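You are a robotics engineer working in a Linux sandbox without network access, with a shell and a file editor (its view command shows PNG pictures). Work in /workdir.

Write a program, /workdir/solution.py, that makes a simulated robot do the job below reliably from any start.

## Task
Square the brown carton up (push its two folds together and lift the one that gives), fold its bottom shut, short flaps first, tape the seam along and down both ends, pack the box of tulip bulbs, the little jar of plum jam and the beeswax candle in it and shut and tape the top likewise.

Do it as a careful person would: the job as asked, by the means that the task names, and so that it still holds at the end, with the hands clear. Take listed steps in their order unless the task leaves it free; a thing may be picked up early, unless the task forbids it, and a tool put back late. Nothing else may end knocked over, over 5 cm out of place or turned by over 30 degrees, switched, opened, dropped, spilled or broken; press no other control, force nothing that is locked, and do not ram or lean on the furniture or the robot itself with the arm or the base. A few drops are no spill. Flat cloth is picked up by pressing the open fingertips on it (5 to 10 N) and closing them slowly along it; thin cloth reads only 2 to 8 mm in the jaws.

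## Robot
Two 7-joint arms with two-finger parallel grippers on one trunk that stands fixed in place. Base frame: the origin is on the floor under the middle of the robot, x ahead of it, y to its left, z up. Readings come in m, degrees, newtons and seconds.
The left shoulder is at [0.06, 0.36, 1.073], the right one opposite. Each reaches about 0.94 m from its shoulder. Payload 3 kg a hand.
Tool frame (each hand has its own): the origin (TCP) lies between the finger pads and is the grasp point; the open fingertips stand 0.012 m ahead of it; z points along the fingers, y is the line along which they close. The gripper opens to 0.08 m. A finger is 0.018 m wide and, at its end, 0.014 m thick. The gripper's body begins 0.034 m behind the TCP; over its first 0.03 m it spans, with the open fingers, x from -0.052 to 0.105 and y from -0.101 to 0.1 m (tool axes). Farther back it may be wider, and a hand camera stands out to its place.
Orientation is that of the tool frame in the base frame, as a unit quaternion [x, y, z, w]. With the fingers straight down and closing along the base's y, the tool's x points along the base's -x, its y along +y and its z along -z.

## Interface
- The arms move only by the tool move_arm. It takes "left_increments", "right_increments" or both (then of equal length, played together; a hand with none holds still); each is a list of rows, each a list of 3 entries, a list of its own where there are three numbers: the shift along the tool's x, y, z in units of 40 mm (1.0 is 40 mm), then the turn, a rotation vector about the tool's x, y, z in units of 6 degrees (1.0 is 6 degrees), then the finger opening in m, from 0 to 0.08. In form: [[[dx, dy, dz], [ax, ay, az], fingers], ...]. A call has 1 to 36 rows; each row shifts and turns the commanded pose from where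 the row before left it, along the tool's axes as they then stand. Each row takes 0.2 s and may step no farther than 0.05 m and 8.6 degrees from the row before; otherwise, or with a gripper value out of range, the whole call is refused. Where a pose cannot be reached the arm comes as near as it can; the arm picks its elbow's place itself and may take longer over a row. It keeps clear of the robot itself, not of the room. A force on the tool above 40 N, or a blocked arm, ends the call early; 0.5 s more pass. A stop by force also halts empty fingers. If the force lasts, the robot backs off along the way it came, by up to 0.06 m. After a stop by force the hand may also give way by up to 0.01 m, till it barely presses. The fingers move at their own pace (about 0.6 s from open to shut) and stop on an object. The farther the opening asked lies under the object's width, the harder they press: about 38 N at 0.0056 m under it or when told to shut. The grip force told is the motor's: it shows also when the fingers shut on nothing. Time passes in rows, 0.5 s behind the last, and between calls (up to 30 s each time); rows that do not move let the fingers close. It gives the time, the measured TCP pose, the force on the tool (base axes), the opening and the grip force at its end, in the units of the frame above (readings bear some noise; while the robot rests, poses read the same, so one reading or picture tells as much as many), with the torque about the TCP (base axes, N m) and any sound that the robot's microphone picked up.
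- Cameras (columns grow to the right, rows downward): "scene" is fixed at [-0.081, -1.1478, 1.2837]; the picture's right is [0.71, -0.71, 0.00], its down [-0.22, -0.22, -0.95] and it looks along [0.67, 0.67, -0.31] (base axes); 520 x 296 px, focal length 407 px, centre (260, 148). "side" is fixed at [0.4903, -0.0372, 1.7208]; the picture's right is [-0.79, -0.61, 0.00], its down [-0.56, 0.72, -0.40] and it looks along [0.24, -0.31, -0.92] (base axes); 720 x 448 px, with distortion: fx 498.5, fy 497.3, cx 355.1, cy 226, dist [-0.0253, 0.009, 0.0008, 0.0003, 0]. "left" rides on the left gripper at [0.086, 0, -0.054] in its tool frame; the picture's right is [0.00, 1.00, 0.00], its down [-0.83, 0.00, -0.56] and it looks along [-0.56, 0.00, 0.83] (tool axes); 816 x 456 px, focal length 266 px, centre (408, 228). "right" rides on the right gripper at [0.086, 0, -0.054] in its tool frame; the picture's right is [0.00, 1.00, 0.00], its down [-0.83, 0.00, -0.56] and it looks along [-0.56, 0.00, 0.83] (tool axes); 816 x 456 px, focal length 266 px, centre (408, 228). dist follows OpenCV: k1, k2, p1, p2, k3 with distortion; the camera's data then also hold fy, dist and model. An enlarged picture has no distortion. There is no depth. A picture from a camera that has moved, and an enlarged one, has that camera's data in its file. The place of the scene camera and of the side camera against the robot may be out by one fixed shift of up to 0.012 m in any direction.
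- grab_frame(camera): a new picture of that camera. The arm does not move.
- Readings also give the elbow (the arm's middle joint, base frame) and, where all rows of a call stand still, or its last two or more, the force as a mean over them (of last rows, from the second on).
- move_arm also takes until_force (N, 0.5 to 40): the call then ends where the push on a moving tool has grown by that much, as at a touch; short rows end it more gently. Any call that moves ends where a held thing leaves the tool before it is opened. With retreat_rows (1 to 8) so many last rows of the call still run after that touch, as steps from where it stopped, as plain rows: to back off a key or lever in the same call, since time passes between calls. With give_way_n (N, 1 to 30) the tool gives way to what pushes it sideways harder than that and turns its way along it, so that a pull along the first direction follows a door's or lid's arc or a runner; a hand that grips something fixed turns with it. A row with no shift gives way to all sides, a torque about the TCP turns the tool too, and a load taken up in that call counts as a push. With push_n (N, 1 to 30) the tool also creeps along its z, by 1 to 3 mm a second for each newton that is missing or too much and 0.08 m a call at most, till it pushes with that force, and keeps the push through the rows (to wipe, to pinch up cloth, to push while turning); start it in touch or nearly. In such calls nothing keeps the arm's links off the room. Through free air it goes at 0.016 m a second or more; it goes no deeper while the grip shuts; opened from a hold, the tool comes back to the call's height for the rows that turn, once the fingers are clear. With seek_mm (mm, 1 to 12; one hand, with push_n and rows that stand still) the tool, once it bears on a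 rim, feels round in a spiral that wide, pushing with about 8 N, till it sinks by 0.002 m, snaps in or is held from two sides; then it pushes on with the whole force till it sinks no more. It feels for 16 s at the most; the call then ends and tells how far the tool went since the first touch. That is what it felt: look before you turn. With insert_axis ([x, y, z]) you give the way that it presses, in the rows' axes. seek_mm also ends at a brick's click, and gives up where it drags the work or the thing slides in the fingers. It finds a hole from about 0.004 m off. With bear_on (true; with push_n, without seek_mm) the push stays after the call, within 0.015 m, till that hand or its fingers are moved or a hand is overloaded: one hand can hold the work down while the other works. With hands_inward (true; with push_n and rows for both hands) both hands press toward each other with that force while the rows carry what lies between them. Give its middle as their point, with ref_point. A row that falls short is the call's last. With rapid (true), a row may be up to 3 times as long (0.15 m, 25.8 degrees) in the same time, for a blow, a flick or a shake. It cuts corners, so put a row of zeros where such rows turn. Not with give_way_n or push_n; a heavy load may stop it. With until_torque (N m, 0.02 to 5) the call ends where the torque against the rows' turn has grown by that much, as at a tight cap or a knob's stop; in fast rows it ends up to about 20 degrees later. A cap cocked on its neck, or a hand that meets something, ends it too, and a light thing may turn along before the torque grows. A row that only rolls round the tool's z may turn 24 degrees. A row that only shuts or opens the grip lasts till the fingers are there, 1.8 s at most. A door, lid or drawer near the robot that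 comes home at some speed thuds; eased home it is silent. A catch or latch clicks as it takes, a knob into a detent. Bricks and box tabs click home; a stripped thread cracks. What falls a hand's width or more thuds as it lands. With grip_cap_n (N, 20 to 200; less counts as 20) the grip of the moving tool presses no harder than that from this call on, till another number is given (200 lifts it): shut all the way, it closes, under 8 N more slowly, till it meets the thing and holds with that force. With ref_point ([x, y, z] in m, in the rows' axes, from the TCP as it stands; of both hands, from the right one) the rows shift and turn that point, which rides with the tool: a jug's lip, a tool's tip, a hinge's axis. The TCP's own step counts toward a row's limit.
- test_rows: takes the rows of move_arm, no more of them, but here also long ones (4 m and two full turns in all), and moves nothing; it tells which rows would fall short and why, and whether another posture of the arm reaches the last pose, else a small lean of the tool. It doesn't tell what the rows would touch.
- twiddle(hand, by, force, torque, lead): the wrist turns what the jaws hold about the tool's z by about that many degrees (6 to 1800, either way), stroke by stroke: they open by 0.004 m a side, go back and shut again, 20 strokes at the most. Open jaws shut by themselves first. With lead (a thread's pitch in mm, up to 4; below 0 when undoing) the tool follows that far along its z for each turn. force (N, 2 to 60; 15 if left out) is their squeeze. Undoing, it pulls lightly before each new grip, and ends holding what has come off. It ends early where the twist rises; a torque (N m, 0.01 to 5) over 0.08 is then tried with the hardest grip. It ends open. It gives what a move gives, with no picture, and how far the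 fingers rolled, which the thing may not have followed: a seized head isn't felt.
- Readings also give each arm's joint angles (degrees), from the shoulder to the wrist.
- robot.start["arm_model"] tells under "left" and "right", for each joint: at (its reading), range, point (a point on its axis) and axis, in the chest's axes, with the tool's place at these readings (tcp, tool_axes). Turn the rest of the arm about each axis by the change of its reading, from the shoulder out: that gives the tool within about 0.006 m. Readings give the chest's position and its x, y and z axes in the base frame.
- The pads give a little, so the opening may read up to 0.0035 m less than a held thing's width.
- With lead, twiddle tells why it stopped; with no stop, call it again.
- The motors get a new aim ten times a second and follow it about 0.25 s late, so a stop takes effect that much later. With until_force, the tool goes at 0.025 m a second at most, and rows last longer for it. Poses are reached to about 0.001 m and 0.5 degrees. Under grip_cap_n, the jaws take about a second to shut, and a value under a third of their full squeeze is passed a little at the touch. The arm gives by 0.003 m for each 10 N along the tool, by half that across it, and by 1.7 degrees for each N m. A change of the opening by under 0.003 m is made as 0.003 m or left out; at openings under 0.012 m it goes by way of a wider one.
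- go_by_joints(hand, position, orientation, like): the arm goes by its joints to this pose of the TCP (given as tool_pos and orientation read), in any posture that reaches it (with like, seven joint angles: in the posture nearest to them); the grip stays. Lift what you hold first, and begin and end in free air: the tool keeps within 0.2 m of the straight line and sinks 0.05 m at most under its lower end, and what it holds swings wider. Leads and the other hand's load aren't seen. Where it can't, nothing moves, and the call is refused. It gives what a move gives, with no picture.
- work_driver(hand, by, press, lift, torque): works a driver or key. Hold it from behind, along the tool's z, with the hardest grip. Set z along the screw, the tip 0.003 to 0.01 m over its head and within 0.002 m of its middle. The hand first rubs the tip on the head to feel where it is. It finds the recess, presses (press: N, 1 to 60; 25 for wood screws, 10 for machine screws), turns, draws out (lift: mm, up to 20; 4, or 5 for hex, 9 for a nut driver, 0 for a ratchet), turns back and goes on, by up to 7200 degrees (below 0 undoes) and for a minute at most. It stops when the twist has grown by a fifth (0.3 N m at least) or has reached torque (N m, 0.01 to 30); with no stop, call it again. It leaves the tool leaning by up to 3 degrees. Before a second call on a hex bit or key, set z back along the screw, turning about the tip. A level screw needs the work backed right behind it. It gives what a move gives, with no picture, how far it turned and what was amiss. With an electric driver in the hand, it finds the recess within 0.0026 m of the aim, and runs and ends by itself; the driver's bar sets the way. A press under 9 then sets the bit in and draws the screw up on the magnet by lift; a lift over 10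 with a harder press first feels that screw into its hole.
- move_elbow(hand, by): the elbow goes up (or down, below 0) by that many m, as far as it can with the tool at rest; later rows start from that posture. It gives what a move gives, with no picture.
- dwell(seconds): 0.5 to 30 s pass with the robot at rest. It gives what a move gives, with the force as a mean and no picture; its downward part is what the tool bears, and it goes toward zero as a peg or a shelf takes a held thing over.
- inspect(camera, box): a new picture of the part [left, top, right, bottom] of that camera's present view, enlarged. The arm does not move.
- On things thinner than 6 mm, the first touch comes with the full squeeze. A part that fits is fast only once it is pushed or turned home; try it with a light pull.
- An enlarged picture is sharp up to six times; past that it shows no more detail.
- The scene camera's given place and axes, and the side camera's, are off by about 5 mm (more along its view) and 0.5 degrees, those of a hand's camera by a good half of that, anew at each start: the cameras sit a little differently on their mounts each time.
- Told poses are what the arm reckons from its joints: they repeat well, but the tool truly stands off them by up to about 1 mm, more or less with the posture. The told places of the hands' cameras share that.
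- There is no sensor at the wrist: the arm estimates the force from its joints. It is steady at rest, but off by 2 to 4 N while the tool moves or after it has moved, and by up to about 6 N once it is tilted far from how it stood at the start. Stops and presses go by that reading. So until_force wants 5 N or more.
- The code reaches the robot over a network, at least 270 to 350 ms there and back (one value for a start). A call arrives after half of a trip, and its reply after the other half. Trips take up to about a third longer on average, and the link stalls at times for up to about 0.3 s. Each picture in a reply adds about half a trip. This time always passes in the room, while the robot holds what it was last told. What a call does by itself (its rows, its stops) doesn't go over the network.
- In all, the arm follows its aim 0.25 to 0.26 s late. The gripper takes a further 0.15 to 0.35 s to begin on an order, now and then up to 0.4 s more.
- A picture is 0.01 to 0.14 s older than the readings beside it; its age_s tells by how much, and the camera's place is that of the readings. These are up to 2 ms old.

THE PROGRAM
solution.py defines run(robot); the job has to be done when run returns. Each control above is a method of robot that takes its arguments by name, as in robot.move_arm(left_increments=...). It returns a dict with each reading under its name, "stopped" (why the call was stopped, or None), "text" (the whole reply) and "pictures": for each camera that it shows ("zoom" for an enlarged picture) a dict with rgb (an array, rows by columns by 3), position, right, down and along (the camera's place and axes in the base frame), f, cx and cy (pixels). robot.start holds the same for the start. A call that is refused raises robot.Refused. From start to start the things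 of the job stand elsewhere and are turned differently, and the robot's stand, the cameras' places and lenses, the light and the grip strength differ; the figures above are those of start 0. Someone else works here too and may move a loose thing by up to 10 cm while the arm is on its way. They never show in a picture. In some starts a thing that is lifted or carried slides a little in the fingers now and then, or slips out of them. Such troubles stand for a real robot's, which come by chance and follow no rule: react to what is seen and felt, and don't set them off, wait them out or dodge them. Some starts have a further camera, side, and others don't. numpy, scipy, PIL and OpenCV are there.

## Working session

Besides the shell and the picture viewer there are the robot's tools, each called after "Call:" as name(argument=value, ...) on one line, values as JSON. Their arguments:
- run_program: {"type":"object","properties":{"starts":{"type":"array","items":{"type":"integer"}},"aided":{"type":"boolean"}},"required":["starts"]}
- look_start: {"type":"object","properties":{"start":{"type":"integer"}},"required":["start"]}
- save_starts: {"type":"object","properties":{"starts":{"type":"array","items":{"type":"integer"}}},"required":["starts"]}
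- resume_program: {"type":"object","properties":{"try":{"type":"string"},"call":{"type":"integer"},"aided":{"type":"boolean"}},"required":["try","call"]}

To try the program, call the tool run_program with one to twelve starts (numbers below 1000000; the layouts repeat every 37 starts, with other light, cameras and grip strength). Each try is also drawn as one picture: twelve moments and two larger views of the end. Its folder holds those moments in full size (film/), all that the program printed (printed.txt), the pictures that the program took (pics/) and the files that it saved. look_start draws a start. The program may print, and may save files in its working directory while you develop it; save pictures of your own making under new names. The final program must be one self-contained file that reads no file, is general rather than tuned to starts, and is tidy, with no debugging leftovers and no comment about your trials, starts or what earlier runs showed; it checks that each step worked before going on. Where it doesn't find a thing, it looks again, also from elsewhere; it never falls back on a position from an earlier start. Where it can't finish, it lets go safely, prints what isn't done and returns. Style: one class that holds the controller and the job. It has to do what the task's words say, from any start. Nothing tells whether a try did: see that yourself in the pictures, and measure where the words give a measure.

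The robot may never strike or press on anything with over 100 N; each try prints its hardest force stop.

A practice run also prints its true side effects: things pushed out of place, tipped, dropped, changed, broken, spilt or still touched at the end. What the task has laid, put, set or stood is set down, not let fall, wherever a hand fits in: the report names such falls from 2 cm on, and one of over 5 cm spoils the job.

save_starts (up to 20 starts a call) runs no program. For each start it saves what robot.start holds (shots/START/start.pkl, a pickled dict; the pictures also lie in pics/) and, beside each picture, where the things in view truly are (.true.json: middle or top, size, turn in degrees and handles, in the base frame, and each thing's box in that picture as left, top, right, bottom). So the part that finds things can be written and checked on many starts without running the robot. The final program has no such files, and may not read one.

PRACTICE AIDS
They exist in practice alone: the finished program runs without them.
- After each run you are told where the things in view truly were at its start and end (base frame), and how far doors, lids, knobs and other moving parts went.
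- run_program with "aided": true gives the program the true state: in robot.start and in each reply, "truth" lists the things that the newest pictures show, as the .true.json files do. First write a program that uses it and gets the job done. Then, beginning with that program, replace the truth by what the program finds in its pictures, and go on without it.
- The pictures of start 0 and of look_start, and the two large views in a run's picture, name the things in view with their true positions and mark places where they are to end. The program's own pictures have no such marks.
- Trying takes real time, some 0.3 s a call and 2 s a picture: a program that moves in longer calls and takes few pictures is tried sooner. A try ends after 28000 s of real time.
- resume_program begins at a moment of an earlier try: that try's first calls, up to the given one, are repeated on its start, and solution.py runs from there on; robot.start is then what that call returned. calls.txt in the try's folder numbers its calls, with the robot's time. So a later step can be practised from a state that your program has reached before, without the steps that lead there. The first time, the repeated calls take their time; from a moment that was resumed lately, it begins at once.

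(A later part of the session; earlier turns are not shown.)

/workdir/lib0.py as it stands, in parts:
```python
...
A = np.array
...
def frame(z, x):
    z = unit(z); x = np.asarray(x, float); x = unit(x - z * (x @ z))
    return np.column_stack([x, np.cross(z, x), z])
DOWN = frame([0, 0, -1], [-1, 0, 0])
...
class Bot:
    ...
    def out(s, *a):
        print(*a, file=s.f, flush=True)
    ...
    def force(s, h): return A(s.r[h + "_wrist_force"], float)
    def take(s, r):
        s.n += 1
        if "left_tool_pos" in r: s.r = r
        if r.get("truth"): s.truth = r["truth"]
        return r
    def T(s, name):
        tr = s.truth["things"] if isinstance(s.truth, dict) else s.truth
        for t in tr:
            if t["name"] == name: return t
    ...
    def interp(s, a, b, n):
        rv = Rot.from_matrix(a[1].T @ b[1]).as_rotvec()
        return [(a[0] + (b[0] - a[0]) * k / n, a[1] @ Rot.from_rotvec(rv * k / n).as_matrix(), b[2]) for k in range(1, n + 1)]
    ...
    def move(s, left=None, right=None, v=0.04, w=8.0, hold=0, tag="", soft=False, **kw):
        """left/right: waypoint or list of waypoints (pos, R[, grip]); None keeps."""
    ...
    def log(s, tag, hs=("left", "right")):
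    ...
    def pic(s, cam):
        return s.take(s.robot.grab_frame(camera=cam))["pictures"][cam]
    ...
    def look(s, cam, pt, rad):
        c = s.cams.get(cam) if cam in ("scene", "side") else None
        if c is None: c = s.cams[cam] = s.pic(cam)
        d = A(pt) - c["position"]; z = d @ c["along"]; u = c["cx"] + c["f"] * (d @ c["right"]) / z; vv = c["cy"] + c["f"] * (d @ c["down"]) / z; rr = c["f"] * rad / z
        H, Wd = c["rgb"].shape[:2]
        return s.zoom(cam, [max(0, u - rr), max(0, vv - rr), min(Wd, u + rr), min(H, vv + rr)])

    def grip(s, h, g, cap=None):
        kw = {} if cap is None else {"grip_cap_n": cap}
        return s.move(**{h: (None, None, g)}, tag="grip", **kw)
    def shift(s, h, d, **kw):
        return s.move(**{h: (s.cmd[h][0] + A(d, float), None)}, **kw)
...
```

```bash
cd /workdir; cat > e1.py <<'EOF'
def go(b):
    robot=b.robot; b.show=True
    c=b.T("brown carton"); yaw=np.radians(c["yaw"]); a=A([np.cos(yaw),np.sin(yaw),0]); C=A([*c["centre"][:2],0.77]); bb=np.cross(Z,a)
    g=0.024
    def pose(al,pre):
        x=np.radians(al); t=np.radians(np.interp(al,[38,60,90,120,170],[35,35,48,62,85]))
        z=-a*np.cos(t)-Z*np.sin(t); bis=-a*np.cos(x/2)-Z*np.sin(x/2)
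        depth=g/2/np.tan(x/2)-0.0035/np.sin(x/2)
        return C+0.1*a+Z*0.0035+0.14*(a*np.cos(x)+Z*np.sin(x))+bis*(depth+pre)-z*0.012, frame(z,-bb), g
    b.move(right=[(b.cmd["right"][0]+Z*0.06+a*0.03,None),pose(49,-0.05),pose(49,-0.01)],v=0.03,tag="at")
    b.move(right=pose(49,0.012),v=0.005,tag="in")
    for als in ([55,60],[65,70,75,80,85]):
        b.move(right=[pose(x,np.interp(x,[50,85],[0.012,0.010])) for x in als],v=0.01,w=3,tag="arc%d"%als[-1],hold=2)
    b.move(left=[(b.cmd["left"][0]-a*0.03+Z*0.01,None),(b.cmd["left"][0]-a*0.05+Z*0.25,None)],tag="Laway")
    for als in ([90,95,100],[105,110,115,120],[125,130,135,140],[145,150,155,160]):
        r=b.move(right=[pose(x,0.006) for x in als],v=0.01,w=3,tag="arc%d"%als[-1],hold=2)
        if np.linalg.norm(b.force("right"))>20: break
    b.look("scene",C+Z*0.07,0.2)
    e=als[-1]
    b.move(right=[pose(x,0.003-0.0006*max(0,110-x)) for x in np.arange(e,69,-10)],v=0.015,w=3,tag="back")
    b.shift("right",Z*0.06+a*0.05,v=0.01,tag="release")
    b.take(robot.dwell(seconds=2)); b.log("dwell",[])
EOF
cat lib0.py e1.py > solution.py
```

```text
(no output)
```

Call:
resume_program(try="015_start0", call=35, aided=true)

```text
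start 0: the program ran to its end; ended at 93 s after 5 calls; force stops 0; side effects: pc carton right is still touched; pc carton back is still touched; pc carton left is still touched; picture: runs/019_start0/film.png
truly, at the start (base frame, m): brown carton middle [0.69, -0.28, 0.772], turned -90.0 degrees; box of tulip bulbs middle [0.597, -0.059, 0.791], turned 96.0 degrees; brown carton inside top [0.648, -0.28, 0.843], turned -90.0 degrees; little jar of plum jam middle [0.69, -0.595, 0.804], turned -90.0 degrees; beeswax candle middle [0.73, -0.1, 0.797], turned -90.0 degrees; brown carton back bottom flap middle [0.607, -0.42, 0.781], turned to 0.0 degrees (shut 90.0, open 0.0); brown carton right bottom flap middle [0.611, -0.45, 0.774], turned to -0.0 degrees (shut 90.0, open 0.0); brown carton left bottom flap middle [0.611, -0.25, 0.778], turned to 0.0 degrees (shut 90.0, open 0.0); brown carton front bottom flap middle [0.607, -0.28, 0.772], turned to 0.0 degrees (shut 90.0, open 0.0); brown carton left wall middle [0.69, -0.25, 0.778], turned to 2.0 degrees (shut 90.0, open 0.0); brown carton back wall middle [0.69, -0.42, 0.781], turned to 178.0 degrees (shut 90.0, open 0.0); brown carton right wall middle [0.69, -0.45, 0.774], turned to 2.0 degrees (shut 90.0, open 0.0)
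truly, at the end (base frame, m): brown carton middle [0.686, -0.197, 0.772], turned -99.0 degrees; box of tulip bulbs middle [0.58, 0.09, 0.791], turned 96.0 degrees; little jar of plum jam middle [0.569, -0.621, 0.804], turned -90.0 degrees; brown carton left wall middle [0.7, -0.101, 0.844], turned to 85.2 degrees (shut 90.0, open 0.0); brown carton right wall middle [0.67, -0.303, 0.844], turned to 85.2 degrees (shut 90.0, open 0.0); brown carton left top flap middle [0.779, -0.113, 0.844], turned to 0.0 degrees (shut 90.0, open 0.0); brown carton left bottom flap middle [0.621, -0.09, 0.844], turned to 0.0 degrees (shut 90.0, open 0.0); brown carton back wall middle [0.684, -0.207, 0.916], turned to 94.9 degrees (shut 90.0, open 0.0); brown carton right bottom flap middle [0.591, -0.291, 0.844], turned to -0.0 degrees (shut 90.0, open 0.0); brown carton right top flap middle [0.749, -0.315, 0.844], turned to -0.0 degrees (shut 90.0, open 0.0); brown carton back bottom flap middle [0.601, -0.195, 0.916], turned to 0.0 degrees (shut 90.0, open 0.0); brown carton back top flap middle [0.767, -0.22, 0.916], turned to 0.0 degrees (shut 90.0, open 0.0); brown carton front top flap middle [0.769, -0.209, 0.772], turned to 0.0 degrees (shut 90.0, open 0.0); brown carton front bottom flap middle [0.603, -0.184, 0.772], turned to 0.0 degrees (shut 90.0, open 0.0); swift foot middle [0.642, -0.11, 0.553], turned -180.0 degrees; checked napkin middle [0.969, 0.016, 0.807], its own corners [[1.05, -0.079, 0.783], [0.895, 0.055, 0.775], [1.008, 0.097, 0.775], [1.03, 0.073, 0.775]], 23% lying open
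truly, parts that move: brown carton back bottom flap turns from 90 (shut) to 0 (open) degrees: 0 at the start, 0 to 0 on the way, 0 at the end; brown carton right bottom flap turns from 90 (shut) to 0 (open) degrees: -0 at the start, -0 to -0 on the way, -0 at the end; brown carton left bottom flap turns from 90 (shut) to 0 (open) degrees: 0 at the start, 0 to 0 on the way, 0 at the end; brown carton front bottom flap turns from 90 (shut) to 0 (open) degrees: 0 at the start, 0 to 0 on the way, 0 at the end; brown carton left wall turns from 90 (shut) to 0 (open) degrees: 2 at the start, 2 to 103.8 on the way, 85.2 at the end; brown carton back wall turns from 90 (shut) to 0 (open) degrees: 178 at the start, 76.2 to 178 on the way, 94.9 at the end; brown carton right wall turns from 90 (shut) to 0 (open) degrees: 2 at the start, 2 to 103.8 on the way, 85.2 at the end; brown carton left top flap turns from 90 (shut) to 0 (open) degrees: 0 at the start, 0 to 0 on the way, 0 at the end
```

```bash
cd /workdir; ./lg 's/ b\[.*//;s/ T([^)]*)//g;/ off /d'
```

```text
02:52
runs/019_start0
#1 t85 at |R p(653 -391 882) e(1 1 -0) F(1.2 -2.2 0.5) g24.0 >> ton(683 -200 772) y-99.0 t0 wall 49
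#2 t87 in |R p(656 -377 878) e(1 -5 4) F(-1.3 -10.6 7.7) g24.8 >> ton(685 -194 772) y-99.0 t0 wall 48
#3 t89 arc60 |R p(659 -359 891) e(1 -3 2) F(-0.1 -8.6 1.9) g27.0 >> ton(685 -194 772) y-99.0 t0 wall 58
#4 t93 arc85 |R p(669 -309 918) e(2 -3 8)/0.7 F(0.1 -1.2 -0.4) g23.8 STOP row 12 (right hand): the held thing left the tool; the commanded >> ton(686 -197 772) y-99.0 t0 wall 85
ABORT arc85 [13.2, 63.4, 24.3, 72.0, 16.6, 39.1, -88.2] [-16.7, 24.0, 13.0, 114.7, 53.1, 51.8, -33.4]
```

```bash
cd /workdir; ls; cat lib0.py; cat e1.py; ls runs
```

```text
e1.py
kin.py
lg
lib0.py
mont.py
pics
runs
shots
solution.py
start0
tmp
viz.py
import numpy as np, json
from scipy.spatial.transform import Rotation as Rot
np.set_printoptions(precision=4, suppress=True, linewidth=160)
A = np.array
def unit(v):
    v = np.asarray(v, float); return v / np.linalg.norm(v)
def rot(axis, deg):
    if isinstance(axis, str): axis = np.eye(3)["xyz".index(axis)]
    return Rot.from_rotvec(unit(axis) * np.radians(deg)).as_matrix()
def frame(z, x):
    z = unit(z); x = np.asarray(x, float); x = unit(x - z * (x @ z))
    return np.column_stack([x, np.cross(z, x), z])
DOWN = frame([0, 0, -1], [-1, 0, 0])
def cam_pose(eye, at, up):
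    """tool pose that puts the hand camera at eye, looking at `at`; picture's up near `up`."""
    al = unit(A(at) - A(eye)); dn = -A(up, float); dn = unit(dn - al * (dn @ al)); rt = np.cross(dn, al)
    Cw = np.column_stack([rt, dn, al])
    Ct = np.column_stack([[0, 1, 0], unit([-0.8276, 0, -0.5612]), unit([-0.5612, 0, 0.8276])])
    R = Cw @ Ct.T
    return A(eye) - R @ A([0.086, 0, -0.054]), R

class Abort(Exception): pass
def run(robot):
    b = Bot(robot)
    try: go(b)
    except Abort as e:
        b.out("ABORT", e, b.r["left_joint angles"], b.r["right_joint angles"]); b.pic("side")
class Bot:
    def __init__(s, robot):
        s.robot = robot; s.r = robot.start; s.cmd = {}; s.g = {}; s.truth = robot.start.get("truth"); s.cams = dict(robot.start["pictures"]); s.n = 0; s.show = False; s.f = open("log.txt", "w")
        for h in ("left", "right"):
            s.cmd[h] = s.pose(h); s.g[h] = 0.08 if s.r[h + "_finger_gap"] > 0.07 else (0.0 if s.r[h + "_gripper_force"] > 1 or s.r[h + "_finger_gap"] < 0.002 else s.r[h + "_finger_gap"])
    def out(s, *a):
        print(*a, file=s.f, flush=True)
    def pose(s, h):
        return A(s.r[h + "_tool_pos"], float), Rot.from_quat(s.r[h + "_orientation"]).as_matrix()
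    def force(s, h): return A(s.r[h + "_wrist_force"], float)
    def take(s, r):
        s.n += 1
        if "left_tool_pos" in r: s.r = r
        if r.get("truth"): s.truth = r["truth"]
        return r
    def T(s, name):
        tr = s.truth["things"] if isinstance(s.truth, dict) else s.truth
        for t in tr:
            if t["name"] == name: return t
    def angles(s):
        T = {t["name"]: t for t in s.truth or []}; o = ""
        for n in ("brown carton", "teal tape gun")[:1 + (s.show == 2)]:
            if n in T: t = T[n]; o += "%s(%s) y%s t%s " % (n[-3:], " ".join("%.0f" % (1000 * x) for x in t["centre"]), t["yaw"], t["tilt"])
        g = lambda n: "%.0f" % T["brown carton " + n]["now"] if "brown carton " + n in T else "?"
        o += "wall " + (g("left wall") if g("left wall") != "?" else g("right wall"))
        for e in ("bottom", "top"): o += " " + e[0] + "[LRFB " + " ".join(g("%s %s flap" % (k, e)) for k in ("left", "right", "front", "back")) + "]"
        return o
    def sync(s, *hs):
        for h in hs or ("left", "right"): s.cmd[h] = s.pose(h)
    def steps(s, a, b, v, w):
        return max(np.linalg.norm(b[0] - a[0]) / v, np.degrees(Rot.from_matrix(a[1].T @ b[1]).magnitude()) / w)
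    def interp(s, a, b, n):
        rv = Rot.from_matrix(a[1].T @ b[1]).as_rotvec()
        return [(a[0] + (b[0] - a[0]) * k / n, a[1] @ Rot.from_rotvec(rv * k / n).as_matrix(), b[2]) for k in range(1, n + 1)]
    def rows(s, start, pts):
        p, R = start; out = []
        for q, Q, g in pts:
            out.append([(R.T @ (q - p) / 0.04).tolist(), (np.degrees(Rot.from_matrix(R.T @ Q).as_rotvec()) / 6).tolist(), float(g)])
            p, R = q, Q
        return out
    def move(s, left=None, right=None, v=0.04, w=8.0, hold=0, tag="", soft=False, **kw):
        """left/right: waypoint or list of waypoints (pos, R[, grip]); None keeps."""
        W = {}
        for h, ws in (("left", left), ("right", right)):
            if ws is None: continue
            if isinstance(ws, tuple): ws = [ws]
            cur = (*s.cmd[h], s.g[h]); L = [cur]
            for x in ws:
                cur = (cur[0] if x[0] is None else A(x[0], float), cur[1] if x[1] is None else x[1], x[2] if len(x) > 2 else cur[2]); L.append(cur)
            W[h] = L
        m = max(len(L) for L in W.values())
        for L in W.values(): L += [L[-1]] * (m - len(L))
        P = {h: [] for h in W}
        for i in range(1, m):
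            n = max(1, int(np.ceil(max(s.steps(L[i - 1], L[i], v, w) for L in W.values()) - 1e-6)))
            for h, L in W.items(): P[h] += s.interp(L[i - 1], L[i], n)
        for h in P: P[h] += [P[h][-1]] * hold
        N = len(next(iter(P.values())))
        for i in range(0, N, 36):
            args = {h + "_increments": s.rows(s.cmd[h], P[h][i:i + 36]) for h in P}
            r = s.take(s.robot.move_arm(**args, **kw))
            for h in P:
                e = P[h][i:i + 36][-1]; s.cmd[h] = e[:2]; s.g[h] = e[2]
            s.log(tag, list(P))
            if "out of reach" in r["text"] or (r["stopped"] and "as was asked" not in r["stopped"] and not soft):
                raise Abort(tag)
            if r["stopped"]:
                s.sync(); break
        return r
    def log(s, tag, hs=("left", "right")):
        r = s.r; o = "#%d t%.0f %s" % (s.n, r["t"], tag); f = lambda v, k, n: " ".join(("%." + str(n) + "f") % (x * k) for x in v)
        for h in hs:
            p, R = s.pose(h); e = np.degrees(Rot.from_matrix(R.T @ s.cmd[h][1]).magnitude())
            o += " |%s p(%s) e(%s)%s F(%s) T(%s) g%.1f" % (h[0].upper(), f(p, 1000, 0), f(p - s.cmd[h][0], 1000, 0), "/%.1f" % e if e > 0.6 else "", f(r[h + "_wrist_force"], 1, 1), f(r[h + "_torque"], 1, 1), 1000 * r[h + "_finger_gap"])
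        if r["stopped"]: o += " STOP " + str(r["stopped"])[11:75]
        ex = [l for l in r["text"].split("\n") if l and not l.startswith(("left_", "right_", "t:", "chest", "stopped in")) and "joints allow" not in l and "mean" not in l]
        if ex: o += " TXT " + " / ".join(ex)[:220]
        if s.truth and s.show: o += " >> " + s.angles()
        s.out(o)
    def joints(s, h, p, R, like=None):
        kw = {} if like is None else {"like": list(like)}
        r = s.take(s.robot.go_by_joints(hand=h, position=[float(x) for x in p], orientation=Rot.from_matrix(R).as_quat().tolist(), **kw))
        s.cmd[h] = (A(p, float), R); s.log("joints", [h]); return r
    def pic(s, cam):
        return s.take(s.robot.grab_frame(camera=cam))["pictures"][cam]
    def zoom(s, cam, box):
        return s.take(s.robot.inspect(camera=cam, box=[int(b) for b in box]))["pictures"]["zoom"]
    def look(s, cam, pt, rad):
        c = s.cams.get(cam) if cam in ("scene", "side") else None
        if c is None: c = s.cams[cam] = s.pic(cam)
        d = A(pt) - c["position"]; z = d @ c["along"]; u = c["cx"] + c["f"] * (d @ c["right"]) / z; vv = c["cy"] + c["f"] * (d @ c["down"]) / z; rr = c["f"] * rad / z
        H, Wd = c["rgb"].shape[:2]
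        return s.zoom(cam, [max(0, u - rr), max(0, vv - rr), min(Wd, u + rr), min(H, vv + rr)])

    def grip(s, h, g, cap=None):
        kw = {} if cap is None else {"grip_cap_n": cap}
        return s.move(**{h: (None, None, g)}, tag="grip", **kw)
    def shift(s, h, d, **kw):
        return s.move(**{h: (s.cmd[h][0] + A(d, float), None)}, **kw)
    def carry(s, h, p, yaw, q, yaw2, zg, tilt=0):
        R = rot("z", yaw) @ rot("y", -tilt) @ DOWN; Q = rot("z", yaw2) @ rot("y", -tilt) @ DOWN
        s.move(**{h: [(A([p[0], p[1], 0.92]), R, 0.08), (A([p[0], p[1], zg]), R)]}, tag="at")
        s.grip(h, 0.0, 20)
        s.move(**{h: [(A([p[0], p[1], 0.90]), R), (A([q[0], q[1], 0.90]), Q), (A([q[0], q[1], zg + 0.001]), Q)]}, v=0.03, tag="carried")
        s.grip(h, 0.08); s.shift(h, [0, 0, 0.12])

Z = A([0, 0, 1.0])
def go(b):
    robot=b.robot; b.show=True
    c=b.T("brown carton"); yaw=np.radians(c["yaw"]); a=A([np.cos(yaw),np.sin(yaw),0]); C=A([*c["centre"][:2],0.77]); bb=np.cross(Z,a)
    g=0.024
    def pose(al,pre):
        x=np.radians(al); t=np.radians(np.interp(al,[38,60,90,120,170],[35,35,48,62,85]))
        z=-a*np.cos(t)-Z*np.sin(t); bis=-a*np.cos(x/2)-Z*np.sin(x/2)
        depth=g/2/np.tan(x/2)-0.0035/np.sin(x/2)
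        return C+0.1*a+Z*0.0035+0.14*(a*np.cos(x)+Z*np.sin(x))+bis*(depth+pre)-z*0.012, frame(z,-bb), g
    b.move(right=[(b.cmd["right"][0]+Z*0.06+a*0.03,None),pose(49,-0.05),pose(49,-0.01)],v=0.03,tag="at")
    b.move(right=pose(49,0.012),v=0.005,tag="in")
    for als in ([55,60],[65,70,75,80,85]):
        b.move(right=[pose(x,np.interp(x,[50,85],[0.012,0.010])) for x in als],v=0.01,w=3,tag="arc%d"%als[-1],hold=2)
    b.move(left=[(b.cmd["left"][0]-a*0.03+Z*0.01,None),(b.cmd["left"][0]-a*0.05+Z*0.25,None)],tag="Laway")
    for als in ([90,95,100],[105,110,115,120],[125,130,135,140],[145,150,155,160]):
        r=b.move(right=[pose(x,0.006) for x in als],v=0.01,w=3,tag="arc%d"%als[-1],hold=2)
        if np.linalg.norm(b.force("right"))>20: break
    b.look("scene",C+Z*0.07,0.2)
    e=als[-1]
    b.move(right=[pose(x,0.003-0.0006*max(0,110-x)) for x in np.arange(e,69,-10)],v=0.015,w=3,tag="back")
    b.shift("right",Z*0.06+a*0.05,v=0.01,tag="release")
    b.take(robot.dwell(seconds=2)); b.log("dwell",[])
003_start0
004_start0
005_start0
006_start0
007_start0
008_start0
009_start0
010_start0
011_start0
012_start0
013_start0
014_start0
015_start0
016_start0
017_start0
018_start0
019_start0
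```

```bash
cd /workdir; cat viz.py; cat kin.py; cat lg; cat mont.py
```

```text
import numpy as np, json, cv2
from PIL import Image
A=np.array
def load(f):
    c=json.load(open(f.replace('.png','.json'))); c={k:(A(v) if isinstance(v,list) else v) for k,v in c.items()}
    c['rgb']=A(Image.open(f).convert('RGB')); return c
def proj(c,P):
    d=np.asarray(P,float)-c['position']; z=d@c['along']; x=d@c['right']/z; y=d@c['down']/z
    if 'dist' in c:
        k1,k2,p1,p2,k3=c['dist']; r2=x*x+y*y; k=1+k1*r2+k2*r2*r2+k3*r2**3
        x,y=x*k+2*p1*x*y+p2*(r2+2*x*x), y*k+p1*(r2+2*y*y)+2*p2*x*y
    return np.stack([c['cx']+c['f']*x, c['cy']+c.get('fy',c['f'])*y],-1)
def ray(c,u,v):
    d=c['along']+c['right']*(u-c['cx'])/c['f']+c['down']*(v-c['cy'])/c.get('fy',c['f']); return d/np.linalg.norm(d)
def back(c,u,v,z):
    d=ray(c,u,v); return c['position']+d*(z-c['position'][2])/d[2]
def plane(c,o,ex,ey,ur,vr,res,grid=0.01):
    us=np.arange(ur[0],ur[1],res); vs=np.arange(vr[1],vr[0],-res); U,V=np.meshgrid(us,vs)
    uv=proj(c,A(o)+U[...,None]*A(ex)+V[...,None]*A(ey)).astype(np.float32)-0.5
    im=cv2.remap(c['rgb'],uv[...,0],uv[...,1],cv2.INTER_CUBIC)
    if grid:
        ov=im.copy()
        for g in np.arange(np.ceil(ur[0]/grid),ur[1]/grid):
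            x=int(round((g*grid-ur[0])/res)); cv2.line(ov,(x,0),(x,len(vs)),(255,255,255),1); cv2.putText(im,'%g'%round(g*grid*1000),(x+1,10),0,0.33,(0,0,255)); cv2.putText(ov,'%g'%round(g*grid*1000),(x+1,10),0,0.33,(0,0,255))
        for g in np.arange(np.ceil(vr[0]/grid),vr[1]/grid):
            y=int(round((vr[1]-g*grid)/res)); cv2.line(ov,(0,y),(len(us),y),(255,255,255),1); cv2.putText(im,'%g'%round(g*grid*1000),(0,y-1),0,0.33,(0,0,255)); cv2.putText(ov,'%g'%round(g*grid*1000),(0,y-1),0,0.33,(0,0,255))
        im=cv2.addWeighted(im,0.7,ov,0.3,0)
    return im
def top(c,z,xr,yr,res,grid=0.01): return plane(c,[0,0,z],[1,0,0],[0,1,0],xr,yr,res,grid)
def tri(obs):
    M=np.zeros((3,3)); b=np.zeros(3)
    for c,u,v in obs:
        d=ray(c,u,v); Q=np.eye(3)-np.outer(d,d); M+=Q; b+=Q@c['position']
    p=np.linalg.solve(M,b); return p,[np.round(proj(c,p)-[u,v],1) for c,u,v in obs]
import numpy as np, pickle
from scipy.spatial.transform import Rotation as Rot
from lib0 import *
class Kin:
    def __init__(s, model, chest):
        s.at=np.radians(model['at']); s.rng=np.radians(model['range']); s.pt=A(model['point'])+chest; s.ax=A([unit(a) for a in model['axis']])
        s.tcp=A(model['tcp'])+chest; s.R0=Rot.from_matrix(A(model['tool_axes']).T).as_matrix()
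        s.K=[A([[0,-a[2],a[1]],[a[2],0,-a[0]],[-a[1],a[0],0]]) for a in s.ax]; s.K2=[k@k for k in s.K]
    def fk(s,q):
        R=np.eye(3); t=np.zeros(3); P=np.zeros((7,3)); X=np.zeros((7,3))
        for i in range(7):
            P[i]=R@s.pt[i]+t; X[i]=R@s.ax[i]
            d=q[i]-s.at[i]; Ri=np.eye(3)+np.sin(d)*s.K[i]+(1-np.cos(d))*s.K2[i]
            t=t+R@(s.pt[i]-Ri@s.pt[i]); R=R@Ri
        return R@s.tcp+t, R@s.R0, P, X
    def ik(s,p,R,q0,it=60,center=0.0,margin=0.0):
        q=A(q0,float).copy(); lo=s.rng[:,0]+margin; hi=s.rng[:,1]-margin
        for k in range(it):
            pp,RR,P,X=s.fk(q); e=np.r_[p-pp,0.3*Rot.from_matrix(R@RR.T).as_rotvec()]
            if np.linalg.norm(e)<1e-4 and (center==0 or k>it//2): break
            J=np.vstack([np.cross(X,pp-P).T,0.3*X.T])
            free=np.ones(7,bool)
            for _ in range(3):
                Jf=J*free; Ji=Jf.T@np.linalg.inv(Jf@Jf.T+1e-4*np.eye(6)); dq=Ji@e
                if center and k<it//2:
                    u=(q-s.rng.mean(1))/(s.rng[:,1]-s.rng[:,0])*2; dq+=(np.eye(7)-Ji@Jf)@(-center*u**5*free)
                bad=((q>=hi-1e-6)&(dq>0)|(q<=lo+1e-6)&(dq<0))&free
                if not bad.any(): break
                free&=~bad
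            m=np.abs(dq).max()
            if m>0.3: dq*=0.3/m
            q=np.clip(q+dq,lo,hi)
        pp,RR,P,X=s.fk(q); e=np.r_[p-pp,0.3*Rot.from_matrix(R@RR.T).as_rotvec()]
        return q,np.linalg.norm(e)
    def margin(s,q): return np.degrees(np.minimum(q-s.rng[:,0],s.rng[:,1]-q))
    def solutions(s,p,R,n=30,seed=0):
        rs=np.random.RandomState(seed); out=[]
        for i in range(n):
            q,e=s.ik(p,R,rs.uniform(s.rng[:,0],s.rng[:,1])*0.8,80,center=1.0)
            if e<1e-3 and not any(np.abs(q-o).max()<0.35 for o in out): out.append(q)
        return out
S0=pickle.load(open('/workdir/shots/0/start.pkl','rb'))
KIN={h:Kin(S0['arm_model'][h],A(S0['chest position'])) for h in ('left','right')}
if __name__=='__main__':
    k=KIN['right']
    p,R,P,X=k.fk(np.radians([-14.2, 19.3, 22.0, 125.9, -163.8, 54.7, -10.1])); print(p,Rot.from_matrix(R).as_quat(),P[3])
    for h in KIN:
        p,R,P,X=KIN[h].fk(np.zeros(7)); print(h,p,R,P,X,sep='\n')
#!/bin/bash
cd /workdir; date +%H:%M; d=$(ls -d runs/* | tail -1); echo $d
sed -e 's/ TXT stops so far[^>]*//' $d/log.txt | sed -e "${1:-s/a/a/}" | cut -c1-${2:-300}
import sys
from PIL import Image, ImageDraw
def mont(files, out, cols=2, w=720):
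    ims=[]
    for f in files:
        im=Image.open(f).convert('RGB'); h=int(im.height*w/im.width); im=im.resize((w,h),Image.LANCZOS)
        ImageDraw.Draw(im).text((3,3),f.split('/')[-1],fill=(255,255,0)); ims.append(im)
    rows=[ims[i:i+cols] for i in range(0,len(ims),cols)]
    H=sum(max(i.height for i in r) for r in rows)
    M=Image.new('RGB',(w*cols,H)); y=0
    for r in rows:
        for j,i in enumerate(r): M.paste(i,(j*w,y))
        y+=max(i.height for i in r)
    M.save(out)
if __name__=='__main__':
    mont(sys.argv[4:],sys.argv[1],int(sys.argv[2]),int(sys.argv[3]))
```

View /workdir/start0/pics/000_side.png

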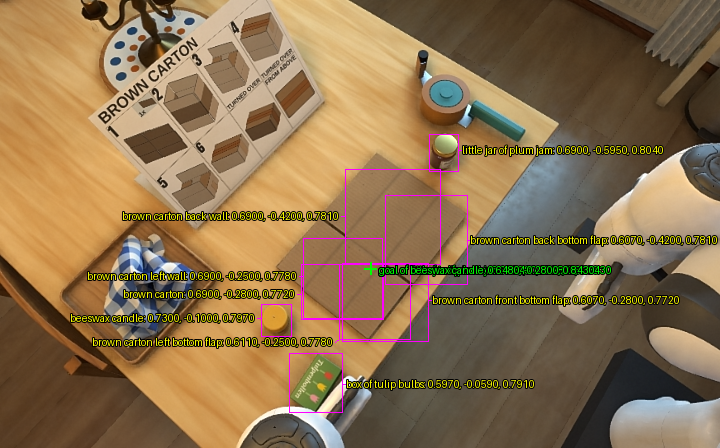

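```bash
cd /workdir; ./lg; cat runs/019_start0/calls.txt | tail -25; ls runs/019_start0 runs/019_start0/*/
```

```text
02:53
runs/019_start0
#1 t85 at |R p(653 -391 882) e(1 1 -0) F(1.2 -2.2 0.5) T(0.0 0.4 0.3) g24.0 >> ton(683 -200 772) y-99.0 t0 wall 49 b[LRFB 0 -0 0 0] t[LRFB 0 -0 0 0]
#2 t87 in |R p(656 -377 878) e(1 -5 4) F(-1.3 -10.6 7.7) T(0.2 0.2 0.3) g24.8 >> ton(685 -194 772) y-99.0 t0 wall 48 b[LRFB 0 -0 0 0] t[LRFB 0 -0 0 0]
#3 t89 arc60 |R p(659 -359 891) e(1 -3 2) F(-0.1 -8.6 1.9) T(0.3 0.2 0.3) g27.0 >> ton(685 -194 772) y-99.0 t0 wall 58 b[LRFB 0 -0 0 0] t[LRFB 0 -0 0 0]
#4 t93 arc85 |R p(669 -309 918) e(2 -3 8)/0.7 F(0.1 -1.2 -0.4) T(-0.1 0.1 0.2) g23.8 STOP row 12 (right hand): the held thing left the tool; the commanded >> ton(686 -197 772) y-99.0 t0 wall 85 b[LRFB 0 -0 0 0] t[LRFB 0 -0 0 0]
ABORT arc85 [13.2, 63.4, 24.3, 72.0, 16.6, 39.1, -88.2] [-16.7, 24.0, 13.0, 114.7, 53.1, 51.8, -33.4]
16 41.8 s move_arm
17 43.2 s move_arm
18 44.6 s move_arm
19 47.2 s move_arm
20 48.6 s move_arm
21 52.2 s move_arm
22 54.8 s move_arm
23 56.4 s move_arm
24 58.1 s move_arm
25 59.7 s move_arm
26 61.5 s move_arm
27 64.3 s move_arm
28 67.1 s move_arm
29 69.9 s move_arm
30 71.9 s move_arm
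31 72.2 s grab_frame
32 72.6 s inspect
33 75.2 s move_arm
34 77.2 s move_arm
35 80.4 s move_arm
36 85.0 s move_arm
37 87.2 s move_arm
38 89.3 s move_arm
39 92.9 s move_arm
40 93.2 s grab_frame
runs/019_start0:
calls.txt
film
film.png
log.txt
pics
printed.txt
solution.py

runs/019_start0/film/:
00_58s.png
01_64s.png
02_64s.png
03_70s.png
04_75s.png
05_75s.png
06_80s.png
07_80s.png
08_87s.png
09_93s.png
10_93s.png
11_93s.png

runs/019_start0/pics/:
059_side.json
059_side.png
```

```bash
cd /workdir; cat > e1.py <<'E'
Z = A([0, 0, 1.0])
def go(b):
    robot=b.robot; b.show=True
    c=b.T("brown carton"); yaw=np.radians(c["yaw"]); a=A([np.cos(yaw),np.sin(yaw),0]); C=A([*c["centre"][:2],0.77]); bb=np.cross(Z,a)
    g=0.024; b.g["right"]=g; b.g["left"]=0
    def pose(al,pre):
        x=np.radians(al); t=np.radians(np.interp(al,[38,60,90,120,170],[35,35,48,62,85]))
        z=-a*np.cos(t)-Z*np.sin(t); bis=-a*np.cos(x/2)-Z*np.sin(x/2)
        depth=g/2/np.tan(x/2)-0.0035/np.sin(x/2)
        return C+0.1*a+Z*0.0035+0.14*(a*np.cos(x)+Z*np.sin(x))+bis*(depth+pre)-z*0.012, frame(z,-bb), g
    b.move(right=pose(85,0.008),v=0.005,tag="in",soft=True)
    b.move(left=[(b.cmd["left"][0]-a*0.03+Z*0.01,None),(b.cmd["left"][0]-a*0.05+Z*0.25,None)],tag="Laway",soft=True)
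    for als in ([90,95,100],[105,110,115,120],[125,130,135,140],[145,150,155,160],[165,170]):
        r=b.move(right=[pose(x,0.006) for x in als],v=0.01,w=3,tag="arc%d"%als[-1],hold=2,soft=True)
        if np.linalg.norm(b.force("right"))>20: break
    b.look("scene",C+Z*0.07,0.2)
    e=als[-1]
    b.move(right=[pose(x,0.003-0.0006*max(0,110-x)) for x in np.arange(e,69,-10)],v=0.015,w=3,tag="back",soft=True)
    b.shift("right",Z*0.06+a*0.05,v=0.01,tag="release",soft=True)
    b.take(robot.dwell(seconds=2)); b.log("dwell",[])
    b.look("scene",C+Z*0.07,0.2)
    b.take(robot.dwell(seconds=10)); b.log("dwell",[])
E
cat lib0.py e1.py > solution.py
```

```text
(no output)
```

Call:
resume_program(try="019_start0", call=39, aided=true)

```text
start 0: the program ran to its end; ended at 126 s after 12 calls; force stops 0; side effects: none; picture: runs/020_start0/film.png
truly, at the start (base frame, m): brown carton middle [0.69, -0.28, 0.772], turned -90.0 degrees; box of tulip bulbs middle [0.597, -0.059, 0.791], turned 96.0 degrees; brown carton inside top [0.648, -0.28, 0.843], turned -90.0 degrees; little jar of plum jam middle [0.69, -0.595, 0.804], turned -90.0 degrees; beeswax candle middle [0.73, -0.1, 0.797], turned -90.0 degrees; brown carton back bottom flap middle [0.607, -0.42, 0.781], turned to 0.0 degrees (shut 90.0, open 0.0); brown carton right bottom flap middle [0.611, -0.45, 0.774], turned to -0.0 degrees (shut 90.0, open 0.0); brown carton left bottom flap middle [0.611, -0.25, 0.778], turned to 0.0 degrees (shut 90.0, open 0.0); brown carton front bottom flap middle [0.607, -0.28, 0.772], turned to 0.0 degrees (shut 90.0, open 0.0); brown carton left wall middle [0.69, -0.25, 0.778], turned to 2.0 degrees (shut 90.0, open 0.0); brown carton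 back wall middle [0.69, -0.42, 0.781], turned to 178.0 degrees (shut 90.0, open 0.0); brown carton right wall middle [0.69, -0.45, 0.774], turned to 2.0 degrees (shut 90.0, open 0.0)
truly, at the end (base frame, m): brown carton middle [0.687, -0.199, 0.772], turned -99.0 degrees; box of tulip bulbs middle [0.58, 0.09, 0.791], turned 96.0 degrees; brown carton inside top [0.645, -0.193, 0.843], turned -99.0 degrees; little jar of plum jam middle [0.569, -0.621, 0.804], turned -90.0 degrees; brown carton right wall middle [0.67, -0.305, 0.843], turned to 85.9 degrees (shut 90.0, open 0.0); brown carton right bottom flap middle [0.591, -0.292, 0.843], turned to -0.0 degrees (shut 90.0, open 0.0); brown carton right top flap middle [0.749, -0.317, 0.843], turned to -0.0 degrees (shut 90.0, open 0.0); brown carton left wall middle [0.702, -0.104, 0.844], turned to 85.9 degrees (shut 90.0, open 0.0); brown carton back wall middle [0.685, -0.209, 0.915], turned to 94.1 degrees (shut 90.0, open 0.0); brown carton left bottom flap middle [0.623, -0.091, 0.844], turned to 0.0 degrees (shut 90.0, open 0.0); brown carton left top flap middle [0.781, -0.116, 0.844], turned to 0.0 degrees (shut 90.0, open 0.0); brown carton back bottom flap middle [0.602, -0.196, 0.915], turned to 0.0 degrees (shut 90.0, open 0.0); brown carton back top flap middle [0.768, -0.222, 0.915], turned to 0.0 degrees (shut 90.0, open 0.0); brown carton front bottom flap middle [0.604, -0.186, 0.772], turned to 0.0 degrees (shut 90.0, open 0.0); brown carton front top flap middle [0.77, -0.213, 0.772], turned to 0.0 degrees (shut 90.0, open 0.0); light swift arm middle [0.602, -0.525, 0.679], turned -90.0 degrees
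truly, parts that move: brown carton back bottom flap turns from 90 (shut) to 0 (open) degrees: 0 at the start, 0 to 0 on the way, 0 at the end; brown carton right bottom flap turns from 90 (shut) to 0 (open) degrees: -0 at the start, -0 to -0 on the way, -0 at the end; brown carton left bottom flap turns from 90 (shut) to 0 (open) degrees: 0 at the start, 0 to 0 on the way, 0 at the end; brown carton front bottom flap turns from 90 (shut) to 0 (open) degrees: 0 at the start, 0 to 0 on the way, 0 at the end; brown carton left wall turns from 90 (shut) to 0 (open) degrees: 2 at the start, 2 to 135 on the way, 85.9 at the end; brown carton back wall turns from 90 (shut) to 0 (open) degrees: 178 at the start, 45 to 178 on the way, 94.1 at the end; brown carton right wall turns from 90 (shut) to 0 (open) degrees: 2 at the start, 2 to 135 on the way, 85.9 at the end; brown carton left top flap turns from 90 (shut) to 0 (open) degrees: 0 at the start, 0 to 0 on the way, 0 at the end
```

```bash
cd /workdir; ./lg
```

```text
02:55
runs/020_start0
#1 t94 in |R p(669 -306 917) e(0 -2 6) F(0.2 -4.3 9.9) T(0.4 0.2 0.2) g24.5 >> ton(686 -197 772) y-99.0 t0 wall 86 b[LRFB 0 -0 0 0] t[LRFB 0 -0 0 0]
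#2 t96 Laway |L p(712 -32 1037) e(0 0 0) F(0.7 -2.1 0.8) T(0.3 0.1 -0.1) g0.0 >> ton(686 -197 772) y-99.0 t0 wall 87 b[LRFB 0 -0 0 0] t[LRFB 0 -0 0 0]
#3 t99 arc100 |R p(675 -272 916) e(1 -0 4) F(1.8 -1.9 7.1) T(0.1 0.3 0.3) g25.1 >> ton(686 -197 772) y-99.0 t0 wall 101 b[LRFB 0 -0 0 0] t[LRFB 0 -0 0 0]
#4 t101 arc120 |R p(678 -251 912) e(-4 -23 15)/5.5 F(0.8 -2.3 0.4) T(0.2 0.2 0.3) g23.8 STOP row 4 (right hand): the held thing left the tool; the commanded  >> ton(686 -195 772) y-99.0 t0 wall 110 b[LRFB 0 -0 0 0] t[LRFB 0 -0 0 0]
#5 t104 arc140 |R p(690 -197 883) e(3 -5 14)/1.0 F(-4.5 -10.5 26.4) T(0.5 0.2 0.2) g23.8 >> ton(691 -193 772) y-99.0 t0 wall 135 b[LRFB 0 -0 0 0] t[LRFB 0 -0 0 0]
#8 t109 back |R p(660 -360 918) e(0 -0 -1) F(3.2 0.8 -0.8) T(0.0 0.6 0.4) g23.7 >> ton(687 -199 772) y-99.0 t0 wall 86 b[LRFB 0 -0 0 0] t[LRFB 0 -0 0 0]
#9 t111 release |R p(652 -410 977) e(-0 -0 -1) F(1.5 0.6 -1.6) T(0.0 0.4 0.2) g23.7 >> ton(687 -199 772) y-99.0 t0 wall 86 b[LRFB 0 -0 0 0] t[LRFB 0 -0 0 0]
#10 t114 dwell >> ton(687 -199 772) y-99.0 t0 wall 86 b[LRFB 0 -0 0 0] t[LRFB 0 -0 0 0]
#12 t125 dwell >> ton(687 -199 772) y-99.0 t0 wall 86 b[LRFB 0 -0 0 0] t[LRFB 0 -0 0 0]
```

```bash
cd /workdir; tail -3 runs/020_start0/calls.txt; cat > e1.py <<'E'
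Z = A([0, 0, 1.0])
def go(b):
    robot=b.robot; b.show=2
    b.g["left"]=0
    c=b.T("brown carton"); yaw=np.radians(c["yaw"]); a=A([np.cos(yaw),np.sin(yaw),0]); C=A([*c["centre"][:2],0.77]); bb=np.cross(Z,a)
    top=C+0.01*a+Z*0.1465
    RL=frame(-Z,-a)
    b.move(left=[(top+Z*0.08,RL,0.08),(top+Z*0.025,RL)],right=[(A([0.66,-0.6,0.98]),DOWN,0.06),(A([0.696,-0.739,0.92]),DOWN)],tag="over")
    b.move(left=(top+Z*0.0,RL),v=0.004,until_force=6,tag="touch")
    b.shift("left",-Z*0.005,v=0.003,tag="press")
    b.move(right=(A([0.696,-0.739,0.80]),DOWN),v=0.02,tag="down")
    b.grip("right",0.0,200)
    b.pic("right")
    b.shift("right",Z*0.1,v=0.02,tag="lift",hold=3)
    b.pic("right")
    b.out([t for t in b.truth if "gun" in t["name"] or "tape" in t["name"]])
    b.look("side",b.pose("right")[0]+A([0.07,0,0]),0.17)
E
cat lib0.py e1.py > solution.py
```

```text
49 114.2 s dwell
50 114.5 s inspect
51 125.4 s dwell
```

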